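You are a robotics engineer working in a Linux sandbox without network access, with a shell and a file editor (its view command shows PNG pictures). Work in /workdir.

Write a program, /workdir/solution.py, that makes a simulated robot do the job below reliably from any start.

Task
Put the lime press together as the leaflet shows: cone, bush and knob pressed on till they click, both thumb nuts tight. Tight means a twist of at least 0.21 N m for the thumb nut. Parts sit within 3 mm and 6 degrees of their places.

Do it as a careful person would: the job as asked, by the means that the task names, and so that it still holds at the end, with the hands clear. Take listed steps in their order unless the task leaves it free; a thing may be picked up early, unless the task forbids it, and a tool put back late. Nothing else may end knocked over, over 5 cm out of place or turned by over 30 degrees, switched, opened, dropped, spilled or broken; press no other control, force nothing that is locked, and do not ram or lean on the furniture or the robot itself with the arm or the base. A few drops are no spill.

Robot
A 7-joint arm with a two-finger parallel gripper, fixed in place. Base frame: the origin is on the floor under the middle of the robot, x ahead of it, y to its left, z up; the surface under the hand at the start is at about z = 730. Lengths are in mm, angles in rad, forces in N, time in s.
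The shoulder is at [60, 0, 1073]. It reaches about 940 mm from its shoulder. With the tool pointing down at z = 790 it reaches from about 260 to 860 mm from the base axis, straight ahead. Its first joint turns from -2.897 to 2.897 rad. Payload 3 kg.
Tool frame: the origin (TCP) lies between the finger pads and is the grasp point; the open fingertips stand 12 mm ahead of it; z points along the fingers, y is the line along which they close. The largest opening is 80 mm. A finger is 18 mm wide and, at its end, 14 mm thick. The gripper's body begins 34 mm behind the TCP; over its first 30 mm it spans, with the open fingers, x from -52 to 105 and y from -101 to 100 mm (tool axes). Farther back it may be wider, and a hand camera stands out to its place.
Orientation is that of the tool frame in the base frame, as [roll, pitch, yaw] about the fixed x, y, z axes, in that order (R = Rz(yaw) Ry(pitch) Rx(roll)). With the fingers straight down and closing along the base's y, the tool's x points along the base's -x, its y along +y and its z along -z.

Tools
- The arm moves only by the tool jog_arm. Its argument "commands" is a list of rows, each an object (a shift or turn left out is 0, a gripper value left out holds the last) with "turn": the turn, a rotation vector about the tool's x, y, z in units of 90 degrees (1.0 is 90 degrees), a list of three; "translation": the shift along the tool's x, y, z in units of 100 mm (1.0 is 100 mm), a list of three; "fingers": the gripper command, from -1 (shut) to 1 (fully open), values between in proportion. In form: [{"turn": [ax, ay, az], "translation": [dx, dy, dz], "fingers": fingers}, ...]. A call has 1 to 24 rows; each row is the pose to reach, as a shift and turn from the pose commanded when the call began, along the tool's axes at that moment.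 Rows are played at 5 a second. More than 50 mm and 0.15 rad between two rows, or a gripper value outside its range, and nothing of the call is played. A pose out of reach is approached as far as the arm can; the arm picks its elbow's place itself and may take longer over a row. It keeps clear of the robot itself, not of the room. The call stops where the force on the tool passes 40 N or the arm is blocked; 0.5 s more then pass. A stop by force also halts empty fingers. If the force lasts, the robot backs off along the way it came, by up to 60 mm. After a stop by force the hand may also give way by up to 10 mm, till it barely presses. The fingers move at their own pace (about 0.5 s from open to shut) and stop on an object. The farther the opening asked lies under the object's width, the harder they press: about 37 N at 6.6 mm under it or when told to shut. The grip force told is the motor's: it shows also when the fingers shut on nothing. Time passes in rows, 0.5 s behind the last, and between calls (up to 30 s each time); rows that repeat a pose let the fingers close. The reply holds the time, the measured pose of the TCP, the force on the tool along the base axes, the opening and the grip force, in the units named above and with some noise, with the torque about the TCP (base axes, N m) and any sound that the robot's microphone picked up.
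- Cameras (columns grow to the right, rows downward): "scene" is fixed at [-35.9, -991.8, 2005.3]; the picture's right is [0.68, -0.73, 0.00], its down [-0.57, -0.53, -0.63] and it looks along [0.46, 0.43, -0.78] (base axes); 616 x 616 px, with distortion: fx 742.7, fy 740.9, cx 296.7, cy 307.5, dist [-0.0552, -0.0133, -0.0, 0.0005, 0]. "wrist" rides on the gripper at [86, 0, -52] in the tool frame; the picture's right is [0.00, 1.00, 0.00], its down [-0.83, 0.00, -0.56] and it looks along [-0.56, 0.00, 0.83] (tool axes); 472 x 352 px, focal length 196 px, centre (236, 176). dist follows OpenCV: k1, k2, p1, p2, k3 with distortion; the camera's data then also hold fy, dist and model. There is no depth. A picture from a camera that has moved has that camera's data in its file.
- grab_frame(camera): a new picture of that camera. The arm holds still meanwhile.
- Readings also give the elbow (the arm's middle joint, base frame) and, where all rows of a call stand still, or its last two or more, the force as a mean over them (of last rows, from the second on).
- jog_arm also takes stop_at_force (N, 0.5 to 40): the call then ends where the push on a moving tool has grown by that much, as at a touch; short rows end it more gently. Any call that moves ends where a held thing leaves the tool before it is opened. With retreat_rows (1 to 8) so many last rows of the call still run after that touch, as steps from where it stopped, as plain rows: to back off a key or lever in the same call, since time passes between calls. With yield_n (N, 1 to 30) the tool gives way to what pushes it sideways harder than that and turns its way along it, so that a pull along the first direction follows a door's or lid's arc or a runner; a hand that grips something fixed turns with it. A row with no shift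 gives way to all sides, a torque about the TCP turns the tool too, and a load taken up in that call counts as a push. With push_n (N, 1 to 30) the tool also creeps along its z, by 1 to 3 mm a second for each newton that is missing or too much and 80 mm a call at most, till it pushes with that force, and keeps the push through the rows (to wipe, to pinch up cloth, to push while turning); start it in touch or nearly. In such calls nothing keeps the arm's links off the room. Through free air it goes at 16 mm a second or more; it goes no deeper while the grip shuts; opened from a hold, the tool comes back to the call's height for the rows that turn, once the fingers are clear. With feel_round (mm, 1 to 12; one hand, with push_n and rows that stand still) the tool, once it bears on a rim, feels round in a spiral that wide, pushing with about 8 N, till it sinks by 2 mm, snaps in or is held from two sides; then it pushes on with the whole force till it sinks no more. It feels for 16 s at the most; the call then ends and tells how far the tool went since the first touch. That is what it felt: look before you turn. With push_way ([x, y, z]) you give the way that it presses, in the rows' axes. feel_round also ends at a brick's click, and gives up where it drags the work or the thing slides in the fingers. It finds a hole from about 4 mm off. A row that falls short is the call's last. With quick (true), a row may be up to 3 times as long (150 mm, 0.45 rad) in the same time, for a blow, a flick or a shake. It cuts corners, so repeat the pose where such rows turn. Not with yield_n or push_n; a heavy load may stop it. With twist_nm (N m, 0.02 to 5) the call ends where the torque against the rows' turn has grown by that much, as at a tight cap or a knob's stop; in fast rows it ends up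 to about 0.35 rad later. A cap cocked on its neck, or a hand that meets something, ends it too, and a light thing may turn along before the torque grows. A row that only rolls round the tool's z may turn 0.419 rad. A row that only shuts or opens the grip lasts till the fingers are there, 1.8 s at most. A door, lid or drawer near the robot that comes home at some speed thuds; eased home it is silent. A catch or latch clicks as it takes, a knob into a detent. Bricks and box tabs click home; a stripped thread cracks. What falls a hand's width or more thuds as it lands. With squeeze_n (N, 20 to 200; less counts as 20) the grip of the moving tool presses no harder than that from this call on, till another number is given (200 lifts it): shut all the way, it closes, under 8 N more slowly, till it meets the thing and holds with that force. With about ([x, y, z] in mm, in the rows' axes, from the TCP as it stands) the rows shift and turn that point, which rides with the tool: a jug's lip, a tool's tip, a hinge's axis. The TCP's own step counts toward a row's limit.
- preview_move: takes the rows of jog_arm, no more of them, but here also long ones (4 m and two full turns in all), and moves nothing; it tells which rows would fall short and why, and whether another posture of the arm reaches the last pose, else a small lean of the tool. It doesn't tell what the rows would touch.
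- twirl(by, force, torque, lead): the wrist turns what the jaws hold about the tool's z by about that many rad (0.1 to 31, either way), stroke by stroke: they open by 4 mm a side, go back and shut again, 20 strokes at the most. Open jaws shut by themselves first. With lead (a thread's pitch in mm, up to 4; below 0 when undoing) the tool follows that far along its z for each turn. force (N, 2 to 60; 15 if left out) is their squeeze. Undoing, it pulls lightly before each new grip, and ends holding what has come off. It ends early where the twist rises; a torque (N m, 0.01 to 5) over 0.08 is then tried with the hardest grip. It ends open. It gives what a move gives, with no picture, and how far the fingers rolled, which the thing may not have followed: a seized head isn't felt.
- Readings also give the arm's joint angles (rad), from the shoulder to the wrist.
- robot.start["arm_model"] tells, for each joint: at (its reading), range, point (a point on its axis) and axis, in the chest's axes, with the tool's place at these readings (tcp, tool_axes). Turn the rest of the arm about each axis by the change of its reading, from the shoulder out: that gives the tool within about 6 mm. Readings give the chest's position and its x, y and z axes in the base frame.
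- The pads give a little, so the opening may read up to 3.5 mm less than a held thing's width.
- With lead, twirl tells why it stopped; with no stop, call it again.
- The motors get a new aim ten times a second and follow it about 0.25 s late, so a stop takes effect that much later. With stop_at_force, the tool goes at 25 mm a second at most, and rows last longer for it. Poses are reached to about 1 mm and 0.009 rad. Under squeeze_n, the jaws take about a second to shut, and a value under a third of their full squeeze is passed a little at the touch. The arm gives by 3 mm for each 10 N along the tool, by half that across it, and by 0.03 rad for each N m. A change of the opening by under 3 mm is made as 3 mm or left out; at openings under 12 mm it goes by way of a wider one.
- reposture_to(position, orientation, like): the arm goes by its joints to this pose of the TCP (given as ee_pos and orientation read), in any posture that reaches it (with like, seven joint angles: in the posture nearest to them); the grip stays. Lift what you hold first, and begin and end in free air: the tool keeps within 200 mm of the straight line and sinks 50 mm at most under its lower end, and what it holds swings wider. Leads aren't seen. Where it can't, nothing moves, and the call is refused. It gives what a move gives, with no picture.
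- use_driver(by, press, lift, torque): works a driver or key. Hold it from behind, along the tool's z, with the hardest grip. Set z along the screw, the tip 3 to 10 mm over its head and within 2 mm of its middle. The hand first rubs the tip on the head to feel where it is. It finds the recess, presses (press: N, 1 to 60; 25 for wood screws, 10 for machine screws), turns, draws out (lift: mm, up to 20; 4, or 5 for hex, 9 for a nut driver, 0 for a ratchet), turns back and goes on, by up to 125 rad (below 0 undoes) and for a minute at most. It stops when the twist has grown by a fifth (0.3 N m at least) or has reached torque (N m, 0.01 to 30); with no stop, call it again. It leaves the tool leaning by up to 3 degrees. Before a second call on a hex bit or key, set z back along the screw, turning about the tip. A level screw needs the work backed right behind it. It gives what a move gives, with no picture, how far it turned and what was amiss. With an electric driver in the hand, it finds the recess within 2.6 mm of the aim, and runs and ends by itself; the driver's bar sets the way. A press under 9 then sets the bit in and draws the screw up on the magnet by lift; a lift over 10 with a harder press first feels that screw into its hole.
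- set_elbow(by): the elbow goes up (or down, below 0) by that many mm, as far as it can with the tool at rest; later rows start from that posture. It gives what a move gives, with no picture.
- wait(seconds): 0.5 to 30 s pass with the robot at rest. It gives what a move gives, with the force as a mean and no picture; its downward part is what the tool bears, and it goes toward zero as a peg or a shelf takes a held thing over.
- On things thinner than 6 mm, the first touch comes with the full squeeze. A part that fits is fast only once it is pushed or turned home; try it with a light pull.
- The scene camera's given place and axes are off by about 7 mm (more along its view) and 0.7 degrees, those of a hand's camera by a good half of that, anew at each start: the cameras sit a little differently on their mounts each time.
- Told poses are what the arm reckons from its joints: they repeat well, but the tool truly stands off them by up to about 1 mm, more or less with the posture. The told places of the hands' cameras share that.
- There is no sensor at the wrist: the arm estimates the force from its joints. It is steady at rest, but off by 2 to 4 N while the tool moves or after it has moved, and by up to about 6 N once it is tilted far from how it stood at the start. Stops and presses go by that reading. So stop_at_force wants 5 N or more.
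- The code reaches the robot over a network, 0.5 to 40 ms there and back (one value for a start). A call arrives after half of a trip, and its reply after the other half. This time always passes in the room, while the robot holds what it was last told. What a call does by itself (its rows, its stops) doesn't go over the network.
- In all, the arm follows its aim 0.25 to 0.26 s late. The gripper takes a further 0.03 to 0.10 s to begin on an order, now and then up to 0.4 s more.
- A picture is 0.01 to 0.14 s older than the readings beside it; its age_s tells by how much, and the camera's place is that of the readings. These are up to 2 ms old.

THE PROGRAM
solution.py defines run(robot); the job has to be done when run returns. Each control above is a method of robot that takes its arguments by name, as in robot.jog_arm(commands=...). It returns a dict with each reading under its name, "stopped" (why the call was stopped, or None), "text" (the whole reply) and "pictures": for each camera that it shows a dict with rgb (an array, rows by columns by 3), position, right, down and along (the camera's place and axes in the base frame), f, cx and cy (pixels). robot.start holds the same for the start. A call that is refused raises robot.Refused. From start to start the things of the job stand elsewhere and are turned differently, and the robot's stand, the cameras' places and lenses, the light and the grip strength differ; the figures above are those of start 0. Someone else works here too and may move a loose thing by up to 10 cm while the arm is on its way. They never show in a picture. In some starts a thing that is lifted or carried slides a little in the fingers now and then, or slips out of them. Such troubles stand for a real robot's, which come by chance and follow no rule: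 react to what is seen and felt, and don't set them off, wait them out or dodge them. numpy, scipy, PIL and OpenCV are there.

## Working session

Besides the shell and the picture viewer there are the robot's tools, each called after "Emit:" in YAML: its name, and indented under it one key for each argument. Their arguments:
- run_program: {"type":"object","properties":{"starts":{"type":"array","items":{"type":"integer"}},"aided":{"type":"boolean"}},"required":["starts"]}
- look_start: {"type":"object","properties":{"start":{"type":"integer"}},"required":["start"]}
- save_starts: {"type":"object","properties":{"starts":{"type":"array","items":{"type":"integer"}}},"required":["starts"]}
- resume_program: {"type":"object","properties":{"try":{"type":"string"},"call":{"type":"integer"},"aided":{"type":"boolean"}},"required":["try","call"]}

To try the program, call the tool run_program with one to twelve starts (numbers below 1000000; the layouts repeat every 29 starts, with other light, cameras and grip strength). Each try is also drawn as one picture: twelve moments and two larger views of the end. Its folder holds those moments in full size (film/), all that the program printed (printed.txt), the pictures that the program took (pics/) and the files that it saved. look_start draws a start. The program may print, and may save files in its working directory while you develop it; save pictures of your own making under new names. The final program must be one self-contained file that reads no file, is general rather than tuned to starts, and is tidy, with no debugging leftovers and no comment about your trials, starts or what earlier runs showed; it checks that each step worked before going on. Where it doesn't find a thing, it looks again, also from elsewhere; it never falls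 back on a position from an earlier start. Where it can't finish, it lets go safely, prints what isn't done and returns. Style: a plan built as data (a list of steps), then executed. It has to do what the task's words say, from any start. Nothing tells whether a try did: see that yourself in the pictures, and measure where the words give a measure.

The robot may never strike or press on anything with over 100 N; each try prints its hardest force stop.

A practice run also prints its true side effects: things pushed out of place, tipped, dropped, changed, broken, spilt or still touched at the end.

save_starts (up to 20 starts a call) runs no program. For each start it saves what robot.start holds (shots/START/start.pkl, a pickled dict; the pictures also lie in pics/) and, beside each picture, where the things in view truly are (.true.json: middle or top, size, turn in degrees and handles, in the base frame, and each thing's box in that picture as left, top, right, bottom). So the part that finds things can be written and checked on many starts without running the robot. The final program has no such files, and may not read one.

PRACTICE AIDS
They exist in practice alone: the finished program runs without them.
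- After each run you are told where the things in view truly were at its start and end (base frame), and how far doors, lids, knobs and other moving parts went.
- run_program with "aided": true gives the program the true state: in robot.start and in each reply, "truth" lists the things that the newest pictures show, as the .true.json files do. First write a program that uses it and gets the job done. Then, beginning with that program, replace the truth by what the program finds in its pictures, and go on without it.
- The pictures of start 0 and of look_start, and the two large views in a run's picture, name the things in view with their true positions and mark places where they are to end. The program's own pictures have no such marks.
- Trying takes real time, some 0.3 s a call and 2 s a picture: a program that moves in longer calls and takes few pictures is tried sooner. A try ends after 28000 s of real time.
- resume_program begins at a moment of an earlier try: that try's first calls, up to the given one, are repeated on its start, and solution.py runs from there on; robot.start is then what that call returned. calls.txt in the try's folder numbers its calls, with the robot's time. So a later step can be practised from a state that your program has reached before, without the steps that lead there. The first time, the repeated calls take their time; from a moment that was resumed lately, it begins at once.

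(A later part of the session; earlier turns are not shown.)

```bash
cd /workdir && cat dev/src/e_eye.py dev/src/f_find.py
```

```text
# ---------------------------------------------------------------- seeing

HUES = {"green": (140, 45), "gold": (43, 12), "orange": (22, 9), "red": (0, 11)}


def camera_frame(shot):
    pose = np.eye(4)
    pose[:3] = np.transpose([shot["right"], shot["down"], shot["along"], shot["position"]])
    return pose


def sample(image, pixels):
    """An image's values at an array (rows, columns, 2) of pixels."""
    pixels = pixels.astype(np.float32)
    return cv2.remap(image, pixels[..., 0], pixels[..., 1], cv2.INTER_LINEAR, borderMode=cv2.BORDER_REPLICATE)


@dataclass
class Outline:
    """Points on a body's visible edges: in its own frame, in the picture, and their outward normals."""
    points: np.ndarray
    pixels: np.ndarray
    normals: np.ndarray
    paints: np.ndarray


class Picture:
    """A picture of the hand camera, balanced so that the board is white."""

    def __init__(self, shot, eye, gap):
        self.eye, self.hand = eye, camera_frame(shot) @ inv(eye.told_mount)
        self.focal, self.centre = shot["f"], np.array([shot["cx"], shot["cy"]])
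        self.size = np.array(shot["rgb"].shape[1::-1])
        self.blinds = [Body(Shape(PALM, *finger_solids(gap)), self.hand)]
        rgb = shot["rgb"].astype(np.float32) + 1
        light = rgb.mean(2)
        bright = light >= np.median(light)
        cast = np.median(rgb[bright] / light[bright, None], axis=0)
        self.colour = (rgb / cast / np.percentile(light, 85)).astype(np.float32)
        self.grain = float(np.median(np.sqrt(np.square(np.gradient(self.smooth, axis=1)).mean(2))))

    @property
    def smooth(self):
        return cv2.GaussianBlur(self.colour, (0, 0), 0.7)

    @property
    def camera(self):
        return self.hand @ self.eye.mount

    def pixels(self, seen):
        """Pixels of points given in the camera's frame."""
        return seen[..., :2] / np.maximum(seen[..., 2:], 1) * self.focal + self.centre

    def project(self, points):
        return self.pixels(apply(inv(self.camera), points))

    def rays(self, pixels):
        return np.c_[(pixels - self.centre) / self.focal, np.ones(len(pixels))] @ self.camera[:3, :3].T

    def inside(self, pixels, border=3):
        return ((pixels > border) & (pixels < self.size - 1 - border)).all(-1)

    def depths(self, pixels, bodies):
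        """How deep in the picture the nearest of the bodies lies at each pixel."""
        eye, rays = self.camera[:3, 3], self.rays(pixels)
        return np.min([body.entry(eye, rays) for body in bodies], axis=0)

    def shows(self, body, others):
        """The share of the body that is in the picture and not hidden by the hand or the others."""
        seen = apply(inv(self.camera) @ body.pose, body.shape.points[::5])
        pixels = self.pixels(seen)
        clear = self.depths(pixels, [*self.blinds, *others]) > seen[:, 2]
        return np.mean(clear & self.inside(pixels) & (seen[:, 2] > 20))

    def silhouette(self, bodies, grow=2):
        mask = np.zeros(self.size[::-1], np.uint8)
        for body in bodies:
            for solid in body.shape.solids:
                seen = apply(inv(self.camera) @ body.pose, solid.points)
                if (seen[:, 2] > 5).any():
                    hull = cv2.convexHull(self.pixels(seen[seen[:, 2] > 5]).round().astype(np.int32))
                    cv2.fillConvexPoly(mask, hull, 1)
        return cv2.dilate(mask, np.ones((2 * grow + 1,) * 2, np.uint8)) > 0

    @cached_property
    def paints(self):
        """For each paint, how well each pixel matches it."""
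        hue, saturation, value = cv2.split(cv2.cvtColor(self.smooth, cv2.COLOR_RGB2HSV))
        vivid = ramp(saturation * value / (value + 0.06), 0.18, 0.36)
        maps = {name: vivid * ramp(np.abs((hue - middle + 180) % 360 - 180), 1.3 * span, 0.8 * span)
                for name, (middle, span) in HUES.items()}
        maps["dark"] = ramp(np.log(value), -0.25, -1.6) * (1 - vivid)
        maps["steel"] = (1 - vivid) * ramp(value, 0.2, 0.34)
        return maps

    @cached_property
    def edge_maps(self):
        """How clearly an edge passes each pixel, for eight directions of its normal."""
        right, down = np.gradient(self.smooth, axis=(1, 0))
        across = [np.sqrt(np.square(x * right + y * down).mean(2)) for x, y, _ in ring(1, 0, count=16)[:8].tolist()]
        return np.float16([ramp(across[i] - across[i - 4], self.grain, 2 * self.grain + 0.025) for i in range(8)])

    def edge_strength(self, pixels, normals):
        direction = np.round(heading(normals.T) * 8 / PI).astype(int) % 8
        column, row = np.moveaxis(np.clip(pixels.round().astype(int), 0, self.size - 1), -1, 0)
        return self.edge_maps[direction, row, column]

    def trace(self, seen, spacing):
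        """Samples the hull of points in the camera's frame: the points, pixels and outward normals."""
        seen = seen[seen[:, 2] > 8]
        if len(seen) < 3:
            return np.zeros((0, 3)), np.zeros((0, 2)), np.zeros((0, 2))
        first = seen[cv2.convexHull(self.pixels(seen).astype(np.float32), returnPoints=False)[:, 0]]
        second = np.roll(first, -1, axis=0)
        sides = self.pixels(second) - self.pixels(first)
        lengths = norm(sides, axis=1) + 1e-9
        ends = np.cumsum(lengths)
        marks = np.arange(spacing / 2, ends[-1], spacing)
        side = np.searchsorted(ends, marks)
        first, second = first[side], second[side]
        part = (1 - (ends[side] - marks) / lengths[side])[:, None]
        part = part * first[:, 2:] / (part * first[:, 2:] + (1 - part) * second[:, 2:])
        points = first + part * (second - first)
        pixels, normals = self.pixels(points), sides[side, ::-1] * (1, -1) / lengths[side, None]
        keep = self.inside(pixels)
        return points[keep], pixels[keep], normals[keep]

    def outline(self, body, others=None, spacing=2.0):
        """The body's edges that neither itself nor, if given, the hand and the others hide."""
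        relative = inv(self.camera) @ body.pose
        eye = inv(relative)[:3, 3]
        rims = [rim for rim in body.shape.rims if rim.facing * (eye[2] - rim.points[0, 2]) > 0.2 * norm(eye)]
        pieces = []
        for piece in (*body.shape.solids, *rims):
            seen, pixels, normals = self.trace(apply(relative, piece.points), spacing)
            rays = self.rays(pixels + 2 * normals) @ body.pose[:3, :3]
            keep = np.ones(len(seen), bool)
            for solid in body.shape.solids:
                if solid is not piece:
                    keep &= solid.entry(eye, rays) >= (np.inf if solid.paint == piece.paint else seen[:, 2] - 6)
            pieces.append((seen[keep], pixels[keep], normals[keep], np.full(keep.sum(), piece.paint, object)))
        seen, pixels, normals, paints = (np.concatenate(column) for column in zip(*pieces))
        keep = np.ones(len(seen), bool)
        if others is not None:
            for offset in (-1.5, 2.5):
                keep &= self.depths(pixels + offset * normals, [*self.blinds, *others]) > seen[:, 2] - 1
        return Outline(apply(inv(relative), seen[keep]), pixels[keep], normals[keep], paints[keep])

    def find_edges(self, outline, reach):
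        """Looks along the outline's normals: the likeliest edge pixel on each, and its quality."""
        steps = np.arange(-reach - 2, reach + 2.1, 0.5)
        lines = outline.pixels[:, None] + steps[:, None] * outline.normals[:, None]
        along = outline.normals[:, None, ::-1] * (1, -1)
        values = np.mean([sample(self.colour, lines + side * along) for side in (-0.8, 0, 0.8)], axis=0)
        slope = np.sqrt(np.square(values[:, 3:-1] + values[:, 4:] - values[:, 1:-3] - values[:, :-4]).mean(2)) / 3
        before, peak, after = slope[:, 1:-3], slope[:, 2:-2], slope[:, 3:-1]
        quality = ramp(peak, self.grain, 2 * self.grain + 0.04) * (peak >= before) * (peak >= after)
        for paint in set(outline.paints) - {"steel"}:
            rows = outline.paints == paint
            inner = -4 * values[rows].mean(2) if paint == "hole" else sample(self.paints[paint], lines[rows])
            quality[rows] *= ramp(inner[:, :-8] - inner[:, 8:], 0, 0.5)
        steps = steps[4:-4]
        best = np.arange(len(lines)), np.argmax(quality * peak ** 0.3 * np.exp(-0.5 * (steps / reach) ** 2), axis=1)
        before, peak, after = before[best], peak[best], after[best]
        fine = np.clip((before - after) / np.minimum(before - 2 * peak + after, -1e-6) / 4, -0.25, 0.25)
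        return outline.pixels + (steps[best[1]] + fine)[:, None] * outline.normals, quality[best]


class Eye:
    """The hand camera: where it sits, and fitting bodies to its pictures."""

    def __init__(self, arm):
        self.arm = arm
        self.mount = self.told_mount = inv(arm.pose) @ camera_frame(arm.robot.start["pictures"]["wrist"])
        self.bleed = 0.25

    def snap(self):
        return Picture(self.arm.robot.grab_frame(camera="wrist")["pictures"]["wrist"], self, self.arm.gap)

    def calibrate(self, stand, pictures):
        """Learns the camera's place from the pads and its turn from the stand; tells the stand's pose."""
        spread, turn = (10, 10, 0, 0, 0, 0.05), (0.01, 0.01, 0.01)
        pose = self.fit(stand, spread, pictures, [], (12, 8, 5, 3, 2, 1.5, 1.5), slack=(5, 5, 5, *turn, 0.3))
        from_hand = [copy(picture) for picture in pictures]
        for picture in from_hand:
            picture.hand = np.eye(4)
        self.fit(Body(pads(self.arm.gap), np.eye(4)), np.zeros(6), from_hand, None, slack=(1, 1, 1, 0, 0, 0, 0))
        return self.fit(Body(stand.shape, pose), spread, pictures, [], (2, 1.5, 1.5), slack=(0, 0, 0, *turn, 0))

    def fit(self, body, spread, pictures, others, reaches=(4, 2.5, 1.5), slack=(0,) * 7):
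        """The pose near the body's at which its edges lie on those in the pictures.

        The spread tells how far it may be shifted along, and turned about, its own axes. The slack
        tells the same for the camera in the tool's frame, and for the bleeding of light across edges.
        """
        mount, bleed, pivot = self.mount, self.bleed, body.shape.middle
        ways = np.diag([*spread, *slack])
        ways = ways[ways.any(1)]

        def model(values):
            change = values @ ways
            return (body.pose @ frame(pivot + change[:3], change[3:6]) @ frame(-pivot),
                    frame(change[6:9], change[9:12]) @ mount, bleed + change[12])

        def misses(pose, mount, bleed):
            return np.concatenate([
                ((picture.pixels(apply(inv(picture.hand @ mount) @ pose, outline.points)) - edges)
                 * outline.normals).sum(1) - bleed * np.where(outline.paints == "hole", 0, 1)
                for picture, outline, edges, _ in found])

        values, pose, unit = np.zeros(len(ways)), body.pose, np.eye(len(ways))
        for reach in reaches:
            outlines = [(picture, picture.outline(Body(body.shape, pose), others)) for picture in pictures]
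            found = [(picture, outline, *picture.find_edges(outline, reach))
                     for picture, outline in outlines if len(outline.points)]
            if not found:
                break
            quality = np.concatenate([item[3] for item in found])
            miss = misses(*model(values))
            rates = np.transpose([(misses(*model(values + 0.01 * way)) - miss) / 0.01 for way in unit])
            step = np.zeros(len(values))
            for scale in (reach, reach / 2, reach / 4, reach / 4):
                weights = 3 * quality / (1 + ((miss + rates @ step) / scale) ** 2)
                step = -np.linalg.solve(rates.T * weights @ rates + unit, rates.T @ (weights * miss) + values)
            values = values + step
            pose, self.mount, self.bleed = model(values)
        return pose

    def sweep(self, body, shifts, pictures, others):
        """Roughly how well the body's outline suits the pictures at each of the shifts."""
        total, count = np.zeros(len(shifts)), 0.5
        for picture in pictures:
            depth = apply(inv(picture.camera), body.middle)[2]
            if depth < 40 or not picture.inside(picture.project(body.middle), 0):
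                continue
            scale = picture.focal / depth
            outline = picture.outline(body, others, spacing=scale * body.shape.radius / 9)
            painted = outline.paints == body.shape.paint
            if painted.sum() < 10:
                continue
            pixels = picture.project(apply(body.pose, outline.points) + shifts[:, None])
            if body.shape.paint == "steel":
                match = picture.edge_strength(pixels, outline.normals)
            else:
                paint, margin = picture.paints[body.shape.paint], (1 + 2 * scale) * outline.normals
                match = (sample(paint, pixels - margin) - sample(paint, pixels + margin))[:, painted]
            total, count = total + match.mean(1, dtype=float), count + 1
        return total / count

    def likeness(self, body, pictures, others):
        """From 0 to 1, how well the pictures bear out the body: by its edges and by its paint."""
        matched, due, shared, covered = 0.0, 1e-6, 0.0, 1e-6
        paint = body.shape.paint
        for picture in pictures:
            outline = picture.outline(body, others)
            if len(outline.points) < 8:
                continue
            found, quality = picture.find_edges(outline, 1.5)
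            miss = ((outline.pixels - found) * outline.normals).sum(1) - self.bleed
            matched += quality @ np.exp(-0.5 * (miss / 0.8) ** 2)
            due += np.where(outline.paints == "hole", 0.6, 1).sum()
            painted = Body(Shape(*(s for s in body.shape.solids if s.paint == paint)), body.pose)
            extent = picture.project(apply(body.pose, painted.shape.points))
            low, high = extent.min(0), extent.max(0)
            low, high = low - 0.2 * (high - low), high + 0.2 * (high - low)
            grid = np.stack(np.meshgrid(*np.linspace(low, high, 22).T), axis=-1).reshape(-1, 2)
            grid = grid[picture.inside(grid)]
            if not len(grid):
                continue
            depth = picture.depths(grid, [painted])
            clear = picture.depths(grid, [*picture.blinds, *others]) >= depth
            own, match = np.isfinite(depth)[clear], sample(picture.paints[paint], grid[:, None])[clear, 0]
            shared += match[own].sum()
            covered += own.sum() + (0 if paint == "steel" else match[~own].sum())
        return float(matched / due * (shared / covered) ** 0.5)


# ---------------------------------------------------------------- finding things in pictures

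class Finder:
    """Works out from pictures where parts are and which way up."""

    AREA = (-370, 160), (-490, 470)
    RESTS = ((0, 1.0), (PI, 0.95))
    ASKEW, SURE = 0.85, 0.5

    def __init__(self, eye, bench):
        self.eye, self.bench = eye, bench

    def patches(self, part, pictures):
        """The likeliest spots for a painted part: where all pictures show its paint."""
        step = 6.0
        grid = apply(self.bench.site, lattice(*(np.arange(*span, step) for span in (*self.AREA, (-6, 220)))))
        total, count = np.zeros(grid.shape[:3]), np.full(grid.shape[:3], 0.7)
        for picture in pictures:
            pixels = picture.project(grid).reshape(len(grid), -1, 2)
            hidden = picture.silhouette([*picture.blinds, *self.bench.things(but=[part])])
            clear = picture.inside(pixels) & (sample(hidden.astype(np.float32), pixels) < 0.5)
            total += (clear * sample(picture.paints[part.shape.paint], pixels)).reshape(total.shape)
            count += clear.reshape(total.shape)
        width = 0.4 * part.shape.radius / step
        spot, around = (ndimage.gaussian_filter(total / count, (w, w, 0.7)) for w in (width, 3 * width))
        match = (spot - around) * np.linspace(1, 0.5, grid.shape[2])
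        peaks = (match == ndimage.maximum_filter(match, (5, 5, 9))) & (match > 0.25 * match.max())
        return grid[peaks][np.argsort(-match[peaks])[:8]]

    def tiles(self):
        """Spots all over the bench."""
        return apply(self.bench.site, lattice(*(np.arange(*span, 48) + 24 for span in self.AREA), [20])).reshape(-1, 3)

    def guesses(self, part, spot, askew):
        """Poses about a spot to start from: each with its likelihood, and whether it stands flat."""
        middle = part.shape.middle
        spins = [0] if part.round else np.arange(12) * PI / 12
        for level, (tilt, chance), spin in product(self.bench.levels(spot), self.RESTS[:1 + part.round], spins):
            pose = frame((*spot[:2], level + middle[2]), spin * UP) @ frame(turn=(tilt, 0, 0))
            yield pose @ frame(-middle), chance, True
        if askew:
            tilts = product((PI / 4, PI / 2, 3 * PI / 4), np.arange(12) * PI / 6) if part.round else ()
            for tilt, spin in (*tilts, *product((0, PI)[:1 + part.round], spins)):
                pose = frame(spot, spin * UP) @ frame(turn=(tilt, 0, 0))
                yield pose @ frame(-middle), self.ASKEW * (1 - 0.02 * tilt), False

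    def locate(self, part, spots, pictures, askew, reach=24):
        """The pose near one of the spots that suits the pictures best, and how well."""
        others = self.bench.things(but=[part])
        across = np.arange(-reach, reach + 1, 3)
        shifts = {True: lattice(across, across, [0]).reshape(-1, 3),
                  False: lattice(across, across, (-12, -8, -4, 0, 4, 8, 12)).reshape(-1, 3)}
        starts = {True: [], False: []}
        for spot in spots:
            for pose, chance, flat in self.guesses(part, spot, askew):
                scores = self.eye.sweep(Body(part.shape, pose), shifts[flat], pictures, None)
                pose = shifted(pose, shifts[flat][scores.argmax()])
                middle = apply(pose, [part.shape.middle])
                if all(other.distance(middle)[0] > 4 for other in others):
                    starts[flat].append((scores.max() * chance, pose, chance))
        best = (0.0, None)
        for flat, options in starts.items():
            tilt = 0 if flat else 0.3
            spread = (5, 5, 2 if flat else 5, tilt, tilt, 0 if part.round else 0.15)
            for _, pose, chance in sorted(options, key=lambda option: -option[0])[:6]:
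                pose = self.eye.fit(Body(part.shape, pose), spread, pictures, others, (6, 4, 3, 2, 1.5))
                body = Body(part.shape, pose)
                shown = ramp(sum(picture.shows(body, others) for picture in pictures), 0.2, 0.9)
                likeness = chance * shown * self.support(body, others) * self.eye.likeness(body, pictures, others)
                best = max(best, (likeness, pose), key=lambda option: option[0])
        return best

    def support(self, body, others):
        """1 for a body that rests on something, less for one that floats or is sunk in the ground."""
        points = apply(body.pose, body.shape.points)
        above = self.bench.ground.distance(points).min()
        gap = min([above] + [max(other.distance(points).min(), 0) for other in others])
        return 0.5 + 0.5 * np.exp(-0.5 * (gap / 3) ** 2)

    def search(self, part, pictures):
        """The part's pose anywhere on the bench, and how well it suits the pictures."""
        spots = self.tiles() if part.shape.paint == "steel" else self.patches(part, pictures)
        best = self.locate(part, spots, pictures, askew=False)
        if best[0] > self.SURE:
            spots = [apply(best[1], part.shape.middle)]
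        return max(best, self.locate(part, spots, pictures, askew=True), key=lambda option: option[0])

    def recheck(self, part, pictures):
        """The part's pose if it has shifted a little at most, and how well that suits the pictures."""
        others = self.bench.things(but=[part])
        tilted = 0.1 < tilt_of(part.pose) < PI - 0.1
        spread = (1, 1, 1, 0, 0, 0) if tilted else (3, 3, 0, 0, 0, 0 if part.round else 0.03)
        pose = self.eye.fit(part, spread, pictures, others, (6, 3, 2, 1.5))
        return self.eye.likeness(Body(part.shape, pose), pictures, others), pose

    def stand(self, pictures):
        """The stand's pose, facing away from the robot, and how well it suits the pictures."""
        grid = lattice(*[np.arange(-1100, 1100, 10)] * 2, [BOARD_TOP])[:, :, 0]
        views = [(picture, picture.project(grid + 14 * UP)) for picture in pictures]
        green = sum(sample(picture.paints["green"], pixels) * picture.inside(pixels) for picture, pixels in views)
        green = ndimage.gaussian_filter(green, 4)
        peaks = (green == ndimage.maximum_filter(green, 11)) & (green > 0.15)
        shifts = lattice(*[np.arange(-60, 61, 4)] * 2, [0]).reshape(-1, 3)
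        starts = []
        for spot, turn in product(grid[peaks][np.argsort(-green[peaks])[:3]], np.arange(-12, 12) * PI / 24):
            body = Body(STAND, frame(spot, (heading(spot) + turn) * UP))
            scores = self.eye.sweep(body, shifts, pictures, None)
            starts.append((scores.max(), shifted(body.pose, shifts[scores.argmax()])))
        best = (0.0, None)
        for _, pose in sorted(starts, key=lambda option: -option[0])[:5]:
            load = [Body(part.shape, pose @ inv(self.bench.stand.pose) @ part.pose) for part in self.bench.press[1:]]
            pose = self.eye.fit(Body(STAND, pose), (8, 8, 0, 0, 0, 0.1), pictures, load, (6, 3, 2, 1.5))
            best = max(best, (self.eye.likeness(Body(STAND, pose), pictures, load), pose), key=lambda option: option[0])
        return best
```

```bash
cd /workdir && cat dev/src/g_scout.py dev/src/h_hands.py
```

```text
# ---------------------------------------------------------------- looking about

class Scout:
    """Takes the hand camera to where it can see, and keeps the model of the bench true."""

    FOUND = 0.3

    def __init__(self, mover):
        self.mover, self.arm, self.bench = mover, mover.arm, mover.bench
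        self.eye = Eye(self.arm)
        self.finder = Finder(self.eye, self.bench)
        self.surveys = 0

    def look_from(self, *poses):
        """Pictures from those of the tool poses that can be reached."""
        pictures = []
        for pose in poses:
            approach = self.mover.choose([pose], 0, self.arm.gap, least=10)
            if approach:
                self.mover.travel(approach)
                pictures.append(self.eye.snap())
        return pictures

    def look_at(self, body, count=2):
        """Close pictures of a body from different sides."""
        distance, points = 170 + 1.2 * body.shape.radius, apply(body.pose, body.shape.points[::7])
        blinds = self.mover.obstacles(but=[body])
        goals, costs, yaws = [], [], []
        for yaw, lean, scale in product(np.arange(12) * PI / 6, (0, 15 * DEG), (1, 1.3, 1.7)):
            camera = hand_frame((0, 0, 0), yaw, lean) @ self.eye.mount
            spot = body.middle - scale * distance * camera[:3, 2]
            hidden = np.mean(np.min([blind.entry(spot, points - spot) for blind in blinds], axis=0) < 1)
            goals.append(hand_frame(spot - camera[:3, 3], yaw, lean))
            costs.append(scale + lean + 3 * hidden)
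            yaws.append(yaw)
        pictures = []
        for _ in range(count):
            approach = self.mover.choose(goals, costs, self.arm.gap, least=16)
            if approach is None:
                raise Trouble("there is no place to look from")
            self.mover.travel(approach)
            pictures.append(self.eye.snap())
            costs = costs + 2 * np.exp(-(wrap(np.array(yaws) - heading(-approach.goal[:3, 0])) / 0.9) ** 2)
        return pictures

    def find_bench(self):
        """Finds the stand from high up, and with it the bench that it stands on."""
        scene, shoulder = self.arm.robot.start["pictures"]["scene"], self.mover.linkage.shoulder
        eye, along = np.array(scene["position"]), np.array(scene["along"])
        ahead = heading(eye + along * (BOARD_TOP - eye[2]) / along[2] - shoulder)
        self.mover.slide(shifted(self.arm.aim, (1100 - self.arm.aim[2, 3]) * UP))
        for radius, turn in product((380, 470), (0, 0.5, -0.5, 1.0, -1.0)):
            pose = frame(shoulder, (ahead + turn) * UP) @ hand_frame((radius, 0, 100), 0)
            self.mover.perch = self.mover.choose([pose], 0, self.arm.gap)
            pictures = self.look_from(pose)
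            likeness, pose = self.finder.stand(pictures)
            note('bench', round(likeness, 2))
            if likeness > 0.22:
                self.bench.set_site(pose)
                return pictures
        raise Trouble("the stand can't be found")

    def survey(self):
        """Pictures of the whole bench, from other places each time."""
        back, side, yaw = ((-170, 260, 0), (-110, 200, 0.5), (-230, 230, -0.5))[self.surveys % 3]
        self.surveys += 1
        self.mover.travel(self.mover.perch)
        self.arm.set_gap(80)
        return self.look_from(*(self.bench.site @ hand_frame((back, y, 350), yaw * np.sign(y - 1), -12 * DEG)
                                for y in (-side, 0, side)))

    def begin(self):
        """Finds the stand, calibrates the camera on it, and finds the parts."""
        wide = self.find_bench() + self.survey()
        site = self.bench.site
        wide += self.look_from(*(site @ hand_frame((0, 0, 290), yaw) for yaw in np.arange(-1, 3) * PI / 2))
        near = self.look_from(*(site @ hand_frame((0, side * POST_Y, 205), yaw)
                                for side, yaw in ((1, PI / 2), (1, 0), (-1, 0), (-1, -PI / 2))))
        self.bench.set_site(self.eye.calibrate(self.bench.stand, wide + near))
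        self.find_lost(wide)

    def find_lost(self, pictures):
        """Looks in the pictures for every loose part whose place isn't known."""
        lost = [part for part in self.bench.parts if part.pose is None]
        for part in sorted(lost, key=lambda part: (part.shape.paint in ("steel", "dark"), -part.shape.radius)):
            likeness, pose = self.finder.search(part, pictures)
            note('find', part.name, round(likeness, 2), part if pose is None else Body(part.shape, pose))
            part.pose = pose if likeness > self.FOUND else None

    def review(self, pictures, but):
        """Finds anew the loose parts that should be in the last picture but aren't."""
        picture = pictures[-1]
        for part in self.bench.things(but=[but, *self.bench.press]):
            if picture.shows(part, self.bench.things(but=[part])) > 0.8:
                likeness, _ = self.finder.recheck(part, [picture])
                note('review', part.name, round(likeness, 2)) if likeness < 0.35 else None
                if likeness < 0.12:
                    part.pose = None

    def inspect(self, part):
        """Finds out from close by just how a loose part lies."""
        for _ in range(5):
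            if part.pose is None:
                self.find_lost(self.survey())
                continue
            aimed, pictures = part.middle, self.look_at(part)
            likeness, pose = self.finder.locate(part, [aimed], pictures, askew=True)
            note('inspect', part.name, round(likeness, 2), part if pose is None else Body(part.shape, pose))
            part.pose = pose if likeness > self.FOUND else None
            self.review(pictures, but=part)
            if any(other.pose is None for other in self.bench.parts):
                self.find_lost(pictures)
            if part.pose is not None and norm(part.middle - aimed) < 25:
                return
        raise Trouble(f"the {part.name} can't be found")

    def track_press(self, pictures, focus=(0, 0, 0)):
        """Measures where the stand is now, most truly at a point of its frame."""
        stand = self.bench.stand
        others = self.bench.things(but=[stand, self.mover.load])
        rough = Body(STAND, self.eye.fit(stand, (6, 6, 0, 0, 0, 0.06), pictures, others, reaches=(12, 8, 4, 2.5)))
        fits = [Body(STAND, self.eye.fit(start, (0.8, 0.8, 0.5, 0.002, 0.002, 0.01), pictures, others, (2, 1.5, 1.5)))
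                for start in (stand, rough)]
        scores = [self.eye.likeness(body, pictures, others) for body in fits]
        if max(scores) < 0.2:
            raise Trouble("the stand isn't where it was")
        best = fits[scores[1] > 1.15 * scores[0]].pose
        point = apply(best, focus)
        pose = frame((*point[:2], BOARD_TOP + focus[2]), heading(best[:3, 0]) * UP) @ frame(np.negative(focus))
        note('track', np.round(scores, 2), (inv(stand.pose) @ pose)[:2, 3], round(heading((inv(stand.pose) @ pose)[:3, 0]) / DEG, 2), 'rough', (inv(stand.pose) @ rough.pose)[:2, 3], pose[:2, 3]) if max(scores) < 0.35 or norm((pose - stand.pose)[:2, 3]) > 1.2 else None
        self.bench.move_press(pose)

    def take_stock(self):
        """Looks over the whole bench and finds whatever isn't where it was."""
        pictures, stand = self.survey(), self.bench.stand
        likeness, pose = self.finder.stand(pictures)
        before = self.eye.likeness(stand, pictures, self.bench.press[1:])
        note('stock', round(before, 2), round(likeness, 2), None if pose is None else (inv(stand.pose) @ pose)[:2, 3])
        if likeness > max(0.22, 1.3 * before):
            self.bench.move_press(pose)
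        for part in self.bench.things(but=[self.mover.load, *self.bench.press]):
            if self.finder.recheck(part, pictures)[0] < 0.15:
                part.pose = None
        self.find_lost(pictures)


# ---------------------------------------------------------------- handling parts

class Hands:
    """Picks parts up and sets them down."""

    LEANS = -55 * DEG, 28 * DEG
    STRAIGHT = 3 * DEG

    def __init__(self, scout):
        self.scout, self.mover, self.arm = scout, scout.mover, scout.arm
        self.bench, self.eye = scout.bench, scout.eye

    @staticmethod
    def opening(part):
        return min(80, max(part.width + 16, 34))

    def grasps(self, part):
        """Tool poses that grip the part, and their costs: least where it needs no second grip."""
        axis, flat = part.pose[:3, 2], abs(part.pose[2, 2]) > np.cos(8 * DEG)
        if part.round and flat:
            yaws = np.arange(24) * PI / 12
        else:
            yaws = heading(axis if part.round else part.pose[:3, 0]) + np.array([0, PI])
        goals, costs = [], []
        for yaw in yaws:
            straight = -np.arctan2(axis[:2] @ (np.cos(yaw), np.sin(yaw)), axis[2])
            for lean in (straight, *np.arange(-70, 50, 7) * DEG):
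                skew = wrap(lean - straight)
                if abs(lean) > 71 * DEG:
                    continue
                hand = hand_frame((0, 0, 0), yaw, lean)
                if abs(skew) < 30 * DEG:
                    point = apply(part.pose, part.hold * UP)
                else:
                    point = apply(part.pose, part.waist * UP) - 4 * hand[:3, 2]
                left = abs(skew - np.clip(skew, *self.LEANS))
                for rise in (0, 2, 4, 7):
                    goals.append(shifted(hand, point + rise * UP))
                    costs.append(2 * (abs(skew) > self.STRAIGHT) + 0.5 * abs(skew) + 6 * left + 0.15 * rise)
        return goals, costs

    def grasp(self, part):
        """The best approach for gripping the part, or None."""
        goals, costs = self.grasps(part)
        top = apply(part.pose, part.shape.points)[:, 2].max()
        rises = [top + 50 - goal[2, 3] for goal in goals]
        near = [part] + [body for body in self.bench.press if body.distance(part.middle[None])[0] < 30]
        return self.mover.choose(goals, costs, self.opening(part), rises, close=near)

    def reach_for(self, part, approach):
        """Goes to the hover pose and looks once more; tells how far the part is from where it was seen."""
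        self.mover.travel(approach)
        likeness, pose = self.scout.finder.recheck(part, [self.eye.snap()])
        shift = Body(part.shape, pose).middle - part.middle
        note('hover', round(likeness, 2), shift, 'cost', round(approach.cost, 2), 'lean', round((PI - tilt_of(approach.goal)) / DEG))
        if likeness < 0.22 or norm(shift) > 5:
            raise Trouble(f"the {part.name} isn't where it was")
        part.pose = pose
        self.mover.slide(shifted(approach.hover, shift))
        return shift

    def pick(self, part, approach):
        if approach is None:
            raise Trouble(f"the {part.name} can't be reached")
        self.arm.set_gap(self.opening(part))
        if not self.mover.feel(shifted(approach.goal, self.reach_for(part, approach)), 10):
            raise Trouble(f"the fingers met something on the way to the {part.name}")
        self.arm.set_gap(0)
        note('gap', self.arm.gap)
        if not part.width - 7 < self.arm.gap < part.width + 4:
            self.arm.set_gap(self.opening(part))
            raise Trouble(f"the fingers missed the {part.name}")
        self.hold(part)
        self.mover.slide(shifted(self.arm.aim, 25 * UP), step=9)

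    def crowding(self, part, spots):
        """Roughly how hard it would be to grip the part at each of the spots."""
        spots = np.array(spots)
        room = np.min([body.distance(spots, 200) for body in self.mover.obstacles(but=[part])], axis=0)
        far = norm((spots - self.mover.linkage.shoulder)[:, :2], axis=1)
        return 2 * ramp(room, 160, 30) + 3 * ramp(far, 660, 860)

    def pulls(self, part):
        """Shifts that take the part along the bench past everything else, the best first, and if that frees it."""
        start, level = part.pose, self.bench.levels(part.middle)
        points, others = apply(start, part.shape.points), self.mover.obstacles(but=[part])
        options = []
        for pull in np.vstack([ring(length, 0, count=16) for length in (40, 80, 120)]):
            way = np.array([frame(shift) for shift in spaced(0.2 * pull, pull, 10)])
            if self.bench.levels(part.middle + pull) == level and clearance(way, others, points).min() > 4:
                options.append([self.crowding(part, [part.middle + pull])[0], pull])
        options, frees = sorted(options, key=lambda option: option[0])[:12], False
        for option in options:
            part.pose = shifted(start, option[1])
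            approach = self.grasp(part)
            option[0] += min(approach.cost, 4) if approach else 5
            frees = frees or approach is not None
        part.pose = start
        return [pull for _, pull in sorted(options, key=lambda option: option[0])], frees

    def make_room(self, part):
        """Moves the nearest loose neighbour of the part away; tells whether there was one to move."""
        others = self.bench.things(but=[part, *self.bench.press])
        gaps = {other: part.distance(apply(other.pose, other.shape.points)).min() for other in others}
        for other in sorted(others, key=gaps.get):
            if gaps[other] < 90 and self.grasp(other):
                self.scout.inspect(other)
                self.pick(other, self.grasp(other))
                self.stage()
                return True
        return False

    def draw_out(self, part, pulls):
        """Slides the part by the first of the pulls that the arm can make, with the fingertips on its top."""
        tips = np.vstack([solid.points for solid in finger_solids(0)])
        goals, costs = [], []
        for yaw, lean, roll in product(np.arange(24) * PI / 12, (-45, -30, -15, 0, 10, 20, 28), range(-30, 31, 10)):
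            hand = hand_frame((0, 0, 0), yaw, lean * DEG, roll * DEG)
            edge = apply(hand, tips)
            edge = edge[edge[:, 2] < edge[:, 2].min() + 0.1].mean(0)
            for along in (0,) if part.round else (-25, 25, -48, 48):
                spot = part.middle + along * part.pose[:3, 0] + 100 * UP
                spot[2] -= min(part.entry(spot, -UP[None])[0], 100)
                goals.append(shifted(hand, spot + 2 * UP - edge))
                costs.append(abs(along) / 60 + abs(lean) / 40 + abs(roll) / 20)
        for pull in pulls:
            approach = self.mover.choose(goals, costs, 0, 50, close=[part], onward=pull)
            if approach:
                break
        else:
            raise Trouble(f"the {part.name} can't be reached")
        self.arm.set_gap(0)
        goal = shifted(approach.goal, self.reach_for(part, approach))
        self.mover.slide(shifted(goal, 12 * UP))
        if self.mover.feel(shifted(goal, -16 * UP), 6):
            raise Trouble(f"the fingertips missed the {part.name}")
        note('draw', pull, self.arm.pose[:3, 3] - goal[:3, 3], self.arm.state['contact_force'])
        self.mover.slide(shifted(self.arm.aim, -1.5 * UP))
        note('pressing', self.arm.state['contact_force'])
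        self.mover.slide(shifted(self.arm.aim, pull), step=6)
        note('drawn', self.arm.state['contact_force'])
        part.pose = shifted(part.pose, pull)
        self.mover.slide(shifted(self.arm.aim, 40 * UP))

    def hold(self, part):
        """Takes the part as the load: centred and squared between the pads."""
        grip = inv(self.arm.pose) @ part.pose
        tilt = np.arctan2(grip[0, 2], grip[2, 2])
        middle = apply(grip, part.shape.middle) * (1, 0, 1)
        self.mover.load = part
        self.mover.grip = frame(middle, (0, tilt, 0)) @ frame(-part.shape.middle)
        self.check_grip(self.eye.snap())

    @property
    def skew(self):
        """How far the load is turned in the fingers from hanging straight."""
        return PI - tilt_of(self.mover.grip)

    def check_grip(self, picture):
        """Measures where the load sits in the fingers, allowing that it may have slid or turned."""
        part = self.mover.load
        part.pose = picture.hand @ self.mover.grip
        spin, far = 0 if part.round else 0.004, (10, 6, 4, 2.5, 1.5)
        slack = np.ptp(part.shape.points[:, 2]) - part.hold + FINGERTIP
        guesses = [(1, 0, (1.5, 0.4, 0.7, 0, 0, spin), (4, 2.5, 1.5)), (0.8, 0, (4, 0.4, 4, 0, 0.2, spin), far)]
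        guesses += [(0.9, slid, (3, 0.4, 4, 0, 0.02, spin), far) for slid in np.arange(0, slack, 7)]
        fits = [Body(part.shape, self.eye.fit(Body(part.shape, shifted(part.pose, -slid * UP)), spread, [picture], [], reaches))
                for _, slid, spread, reaches in guesses]
        scores = [guess[0] * self.eye.likeness(body, [picture], []) for guess, body in zip(guesses, fits)]
        note('grip', np.round(scores, 2), *(np.r_[(inv(picture.hand) @ p)[:3, 3], wrap(np.arctan2(*(inv(picture.hand) @ p)[[0, 2], 2]) - PI) / DEG] for p in (part.pose, fits[np.argmax(scores)].pose))) if np.argmax(scores) or max(scores) < 0.45 else None
        part.pose = fits[np.argmax(scores)].pose
        self.mover.grip = inv(picture.hand) @ part.pose
        picture.blinds.append(Body(part.shape, part.pose))

    def release(self):
        part = self.mover.load
        part.pose, self.mover.load = self.arm.pose @ self.mover.grip, None
        self.arm.set_gap(min(80, part.width + 12))

    def stage(self):
        """Sets the load down on a free spot, as near to upright as the wrist can turn it."""
        self.check_grip(self.eye.snap())
        part, grip, site = self.mover.load, self.mover.grip, self.bench.site
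        spots = apply(site, lattice(np.arange(-150, -20, 30), np.arange(-330, 331, 30), [10])).reshape(-1, 3)
        room = np.min([body.distance(spots, 200) for body in self.mover.obstacles()], axis=0) - part.shape.radius
        prices = 2 * ramp(room, 130, 20) + norm(spots - self.arm.pose[:3, 3], axis=1) / 600
        prices += 3 * ramp(norm(spots[:, :2], axis=1), 700, 800) + 10 * (room < 20)
        straight = np.arctan2(-grip[0, 2], -grip[2, 2])
        rests = ((0, 0), (PI / 2, 4), (-PI / 2, 4), (PI, 8)) if part.round else ((0, 0),)
        goals, costs = [], []
        for i, yaw, (rest, price), miss in product(np.argsort(prices)[:8], np.arange(8) * PI / 4, rests,
                                                   np.arange(-20, 21, 4) * DEG):
            lean = wrap(straight + rest + miss)
            if abs(lean) < 75 * DEG:
                hand = hand_frame((0, 0, 0), yaw, lean)
                points = apply(hand @ grip, part.shape.points)
                foot = (*apply(hand @ grip, part.shape.middle)[:2], points[:, 2].min())
                goals.append(shifted(hand, (*spots[i, :2], BOARD_TOP + 0.5) - np.array(foot)))
                costs.append(prices[i] + price + 9 * abs(miss))
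        approach = self.mover.choose(goals, costs, min(80, part.width + 12), 25, least=8) if goals else None
        if approach is None:
            raise Trouble(f"there is no place to set the {part.name} down")
        note('stage', approach.goal[:3, 3], 'cost', round(approach.cost, 2), 'tilt', round(tilt_of(approach.goal @ grip) / DEG))
        self.mover.travel(approach)
        self.mover.feel(approach.goal, 6)
        self.release()
        self.mover.slide(shifted(self.arm.aim, 40 * UP))

    def fetch(self, part):
        """Gets the part to hang straight in the fingers, setting it down in between if need be."""
        for _ in range(8):
            self.scout.inspect(part)
            approach = self.grasp(part)
            if approach is None:
                pulls, frees = self.pulls(part)
                if frees or not self.make_room(part):
                    self.draw_out(part, pulls)
                continue
            self.pick(part, approach)
            if self.skew < 2 * self.STRAIGHT:
                return
            self.stage()
        raise Trouble(f"the {part.name} can't be gripped upright")
```

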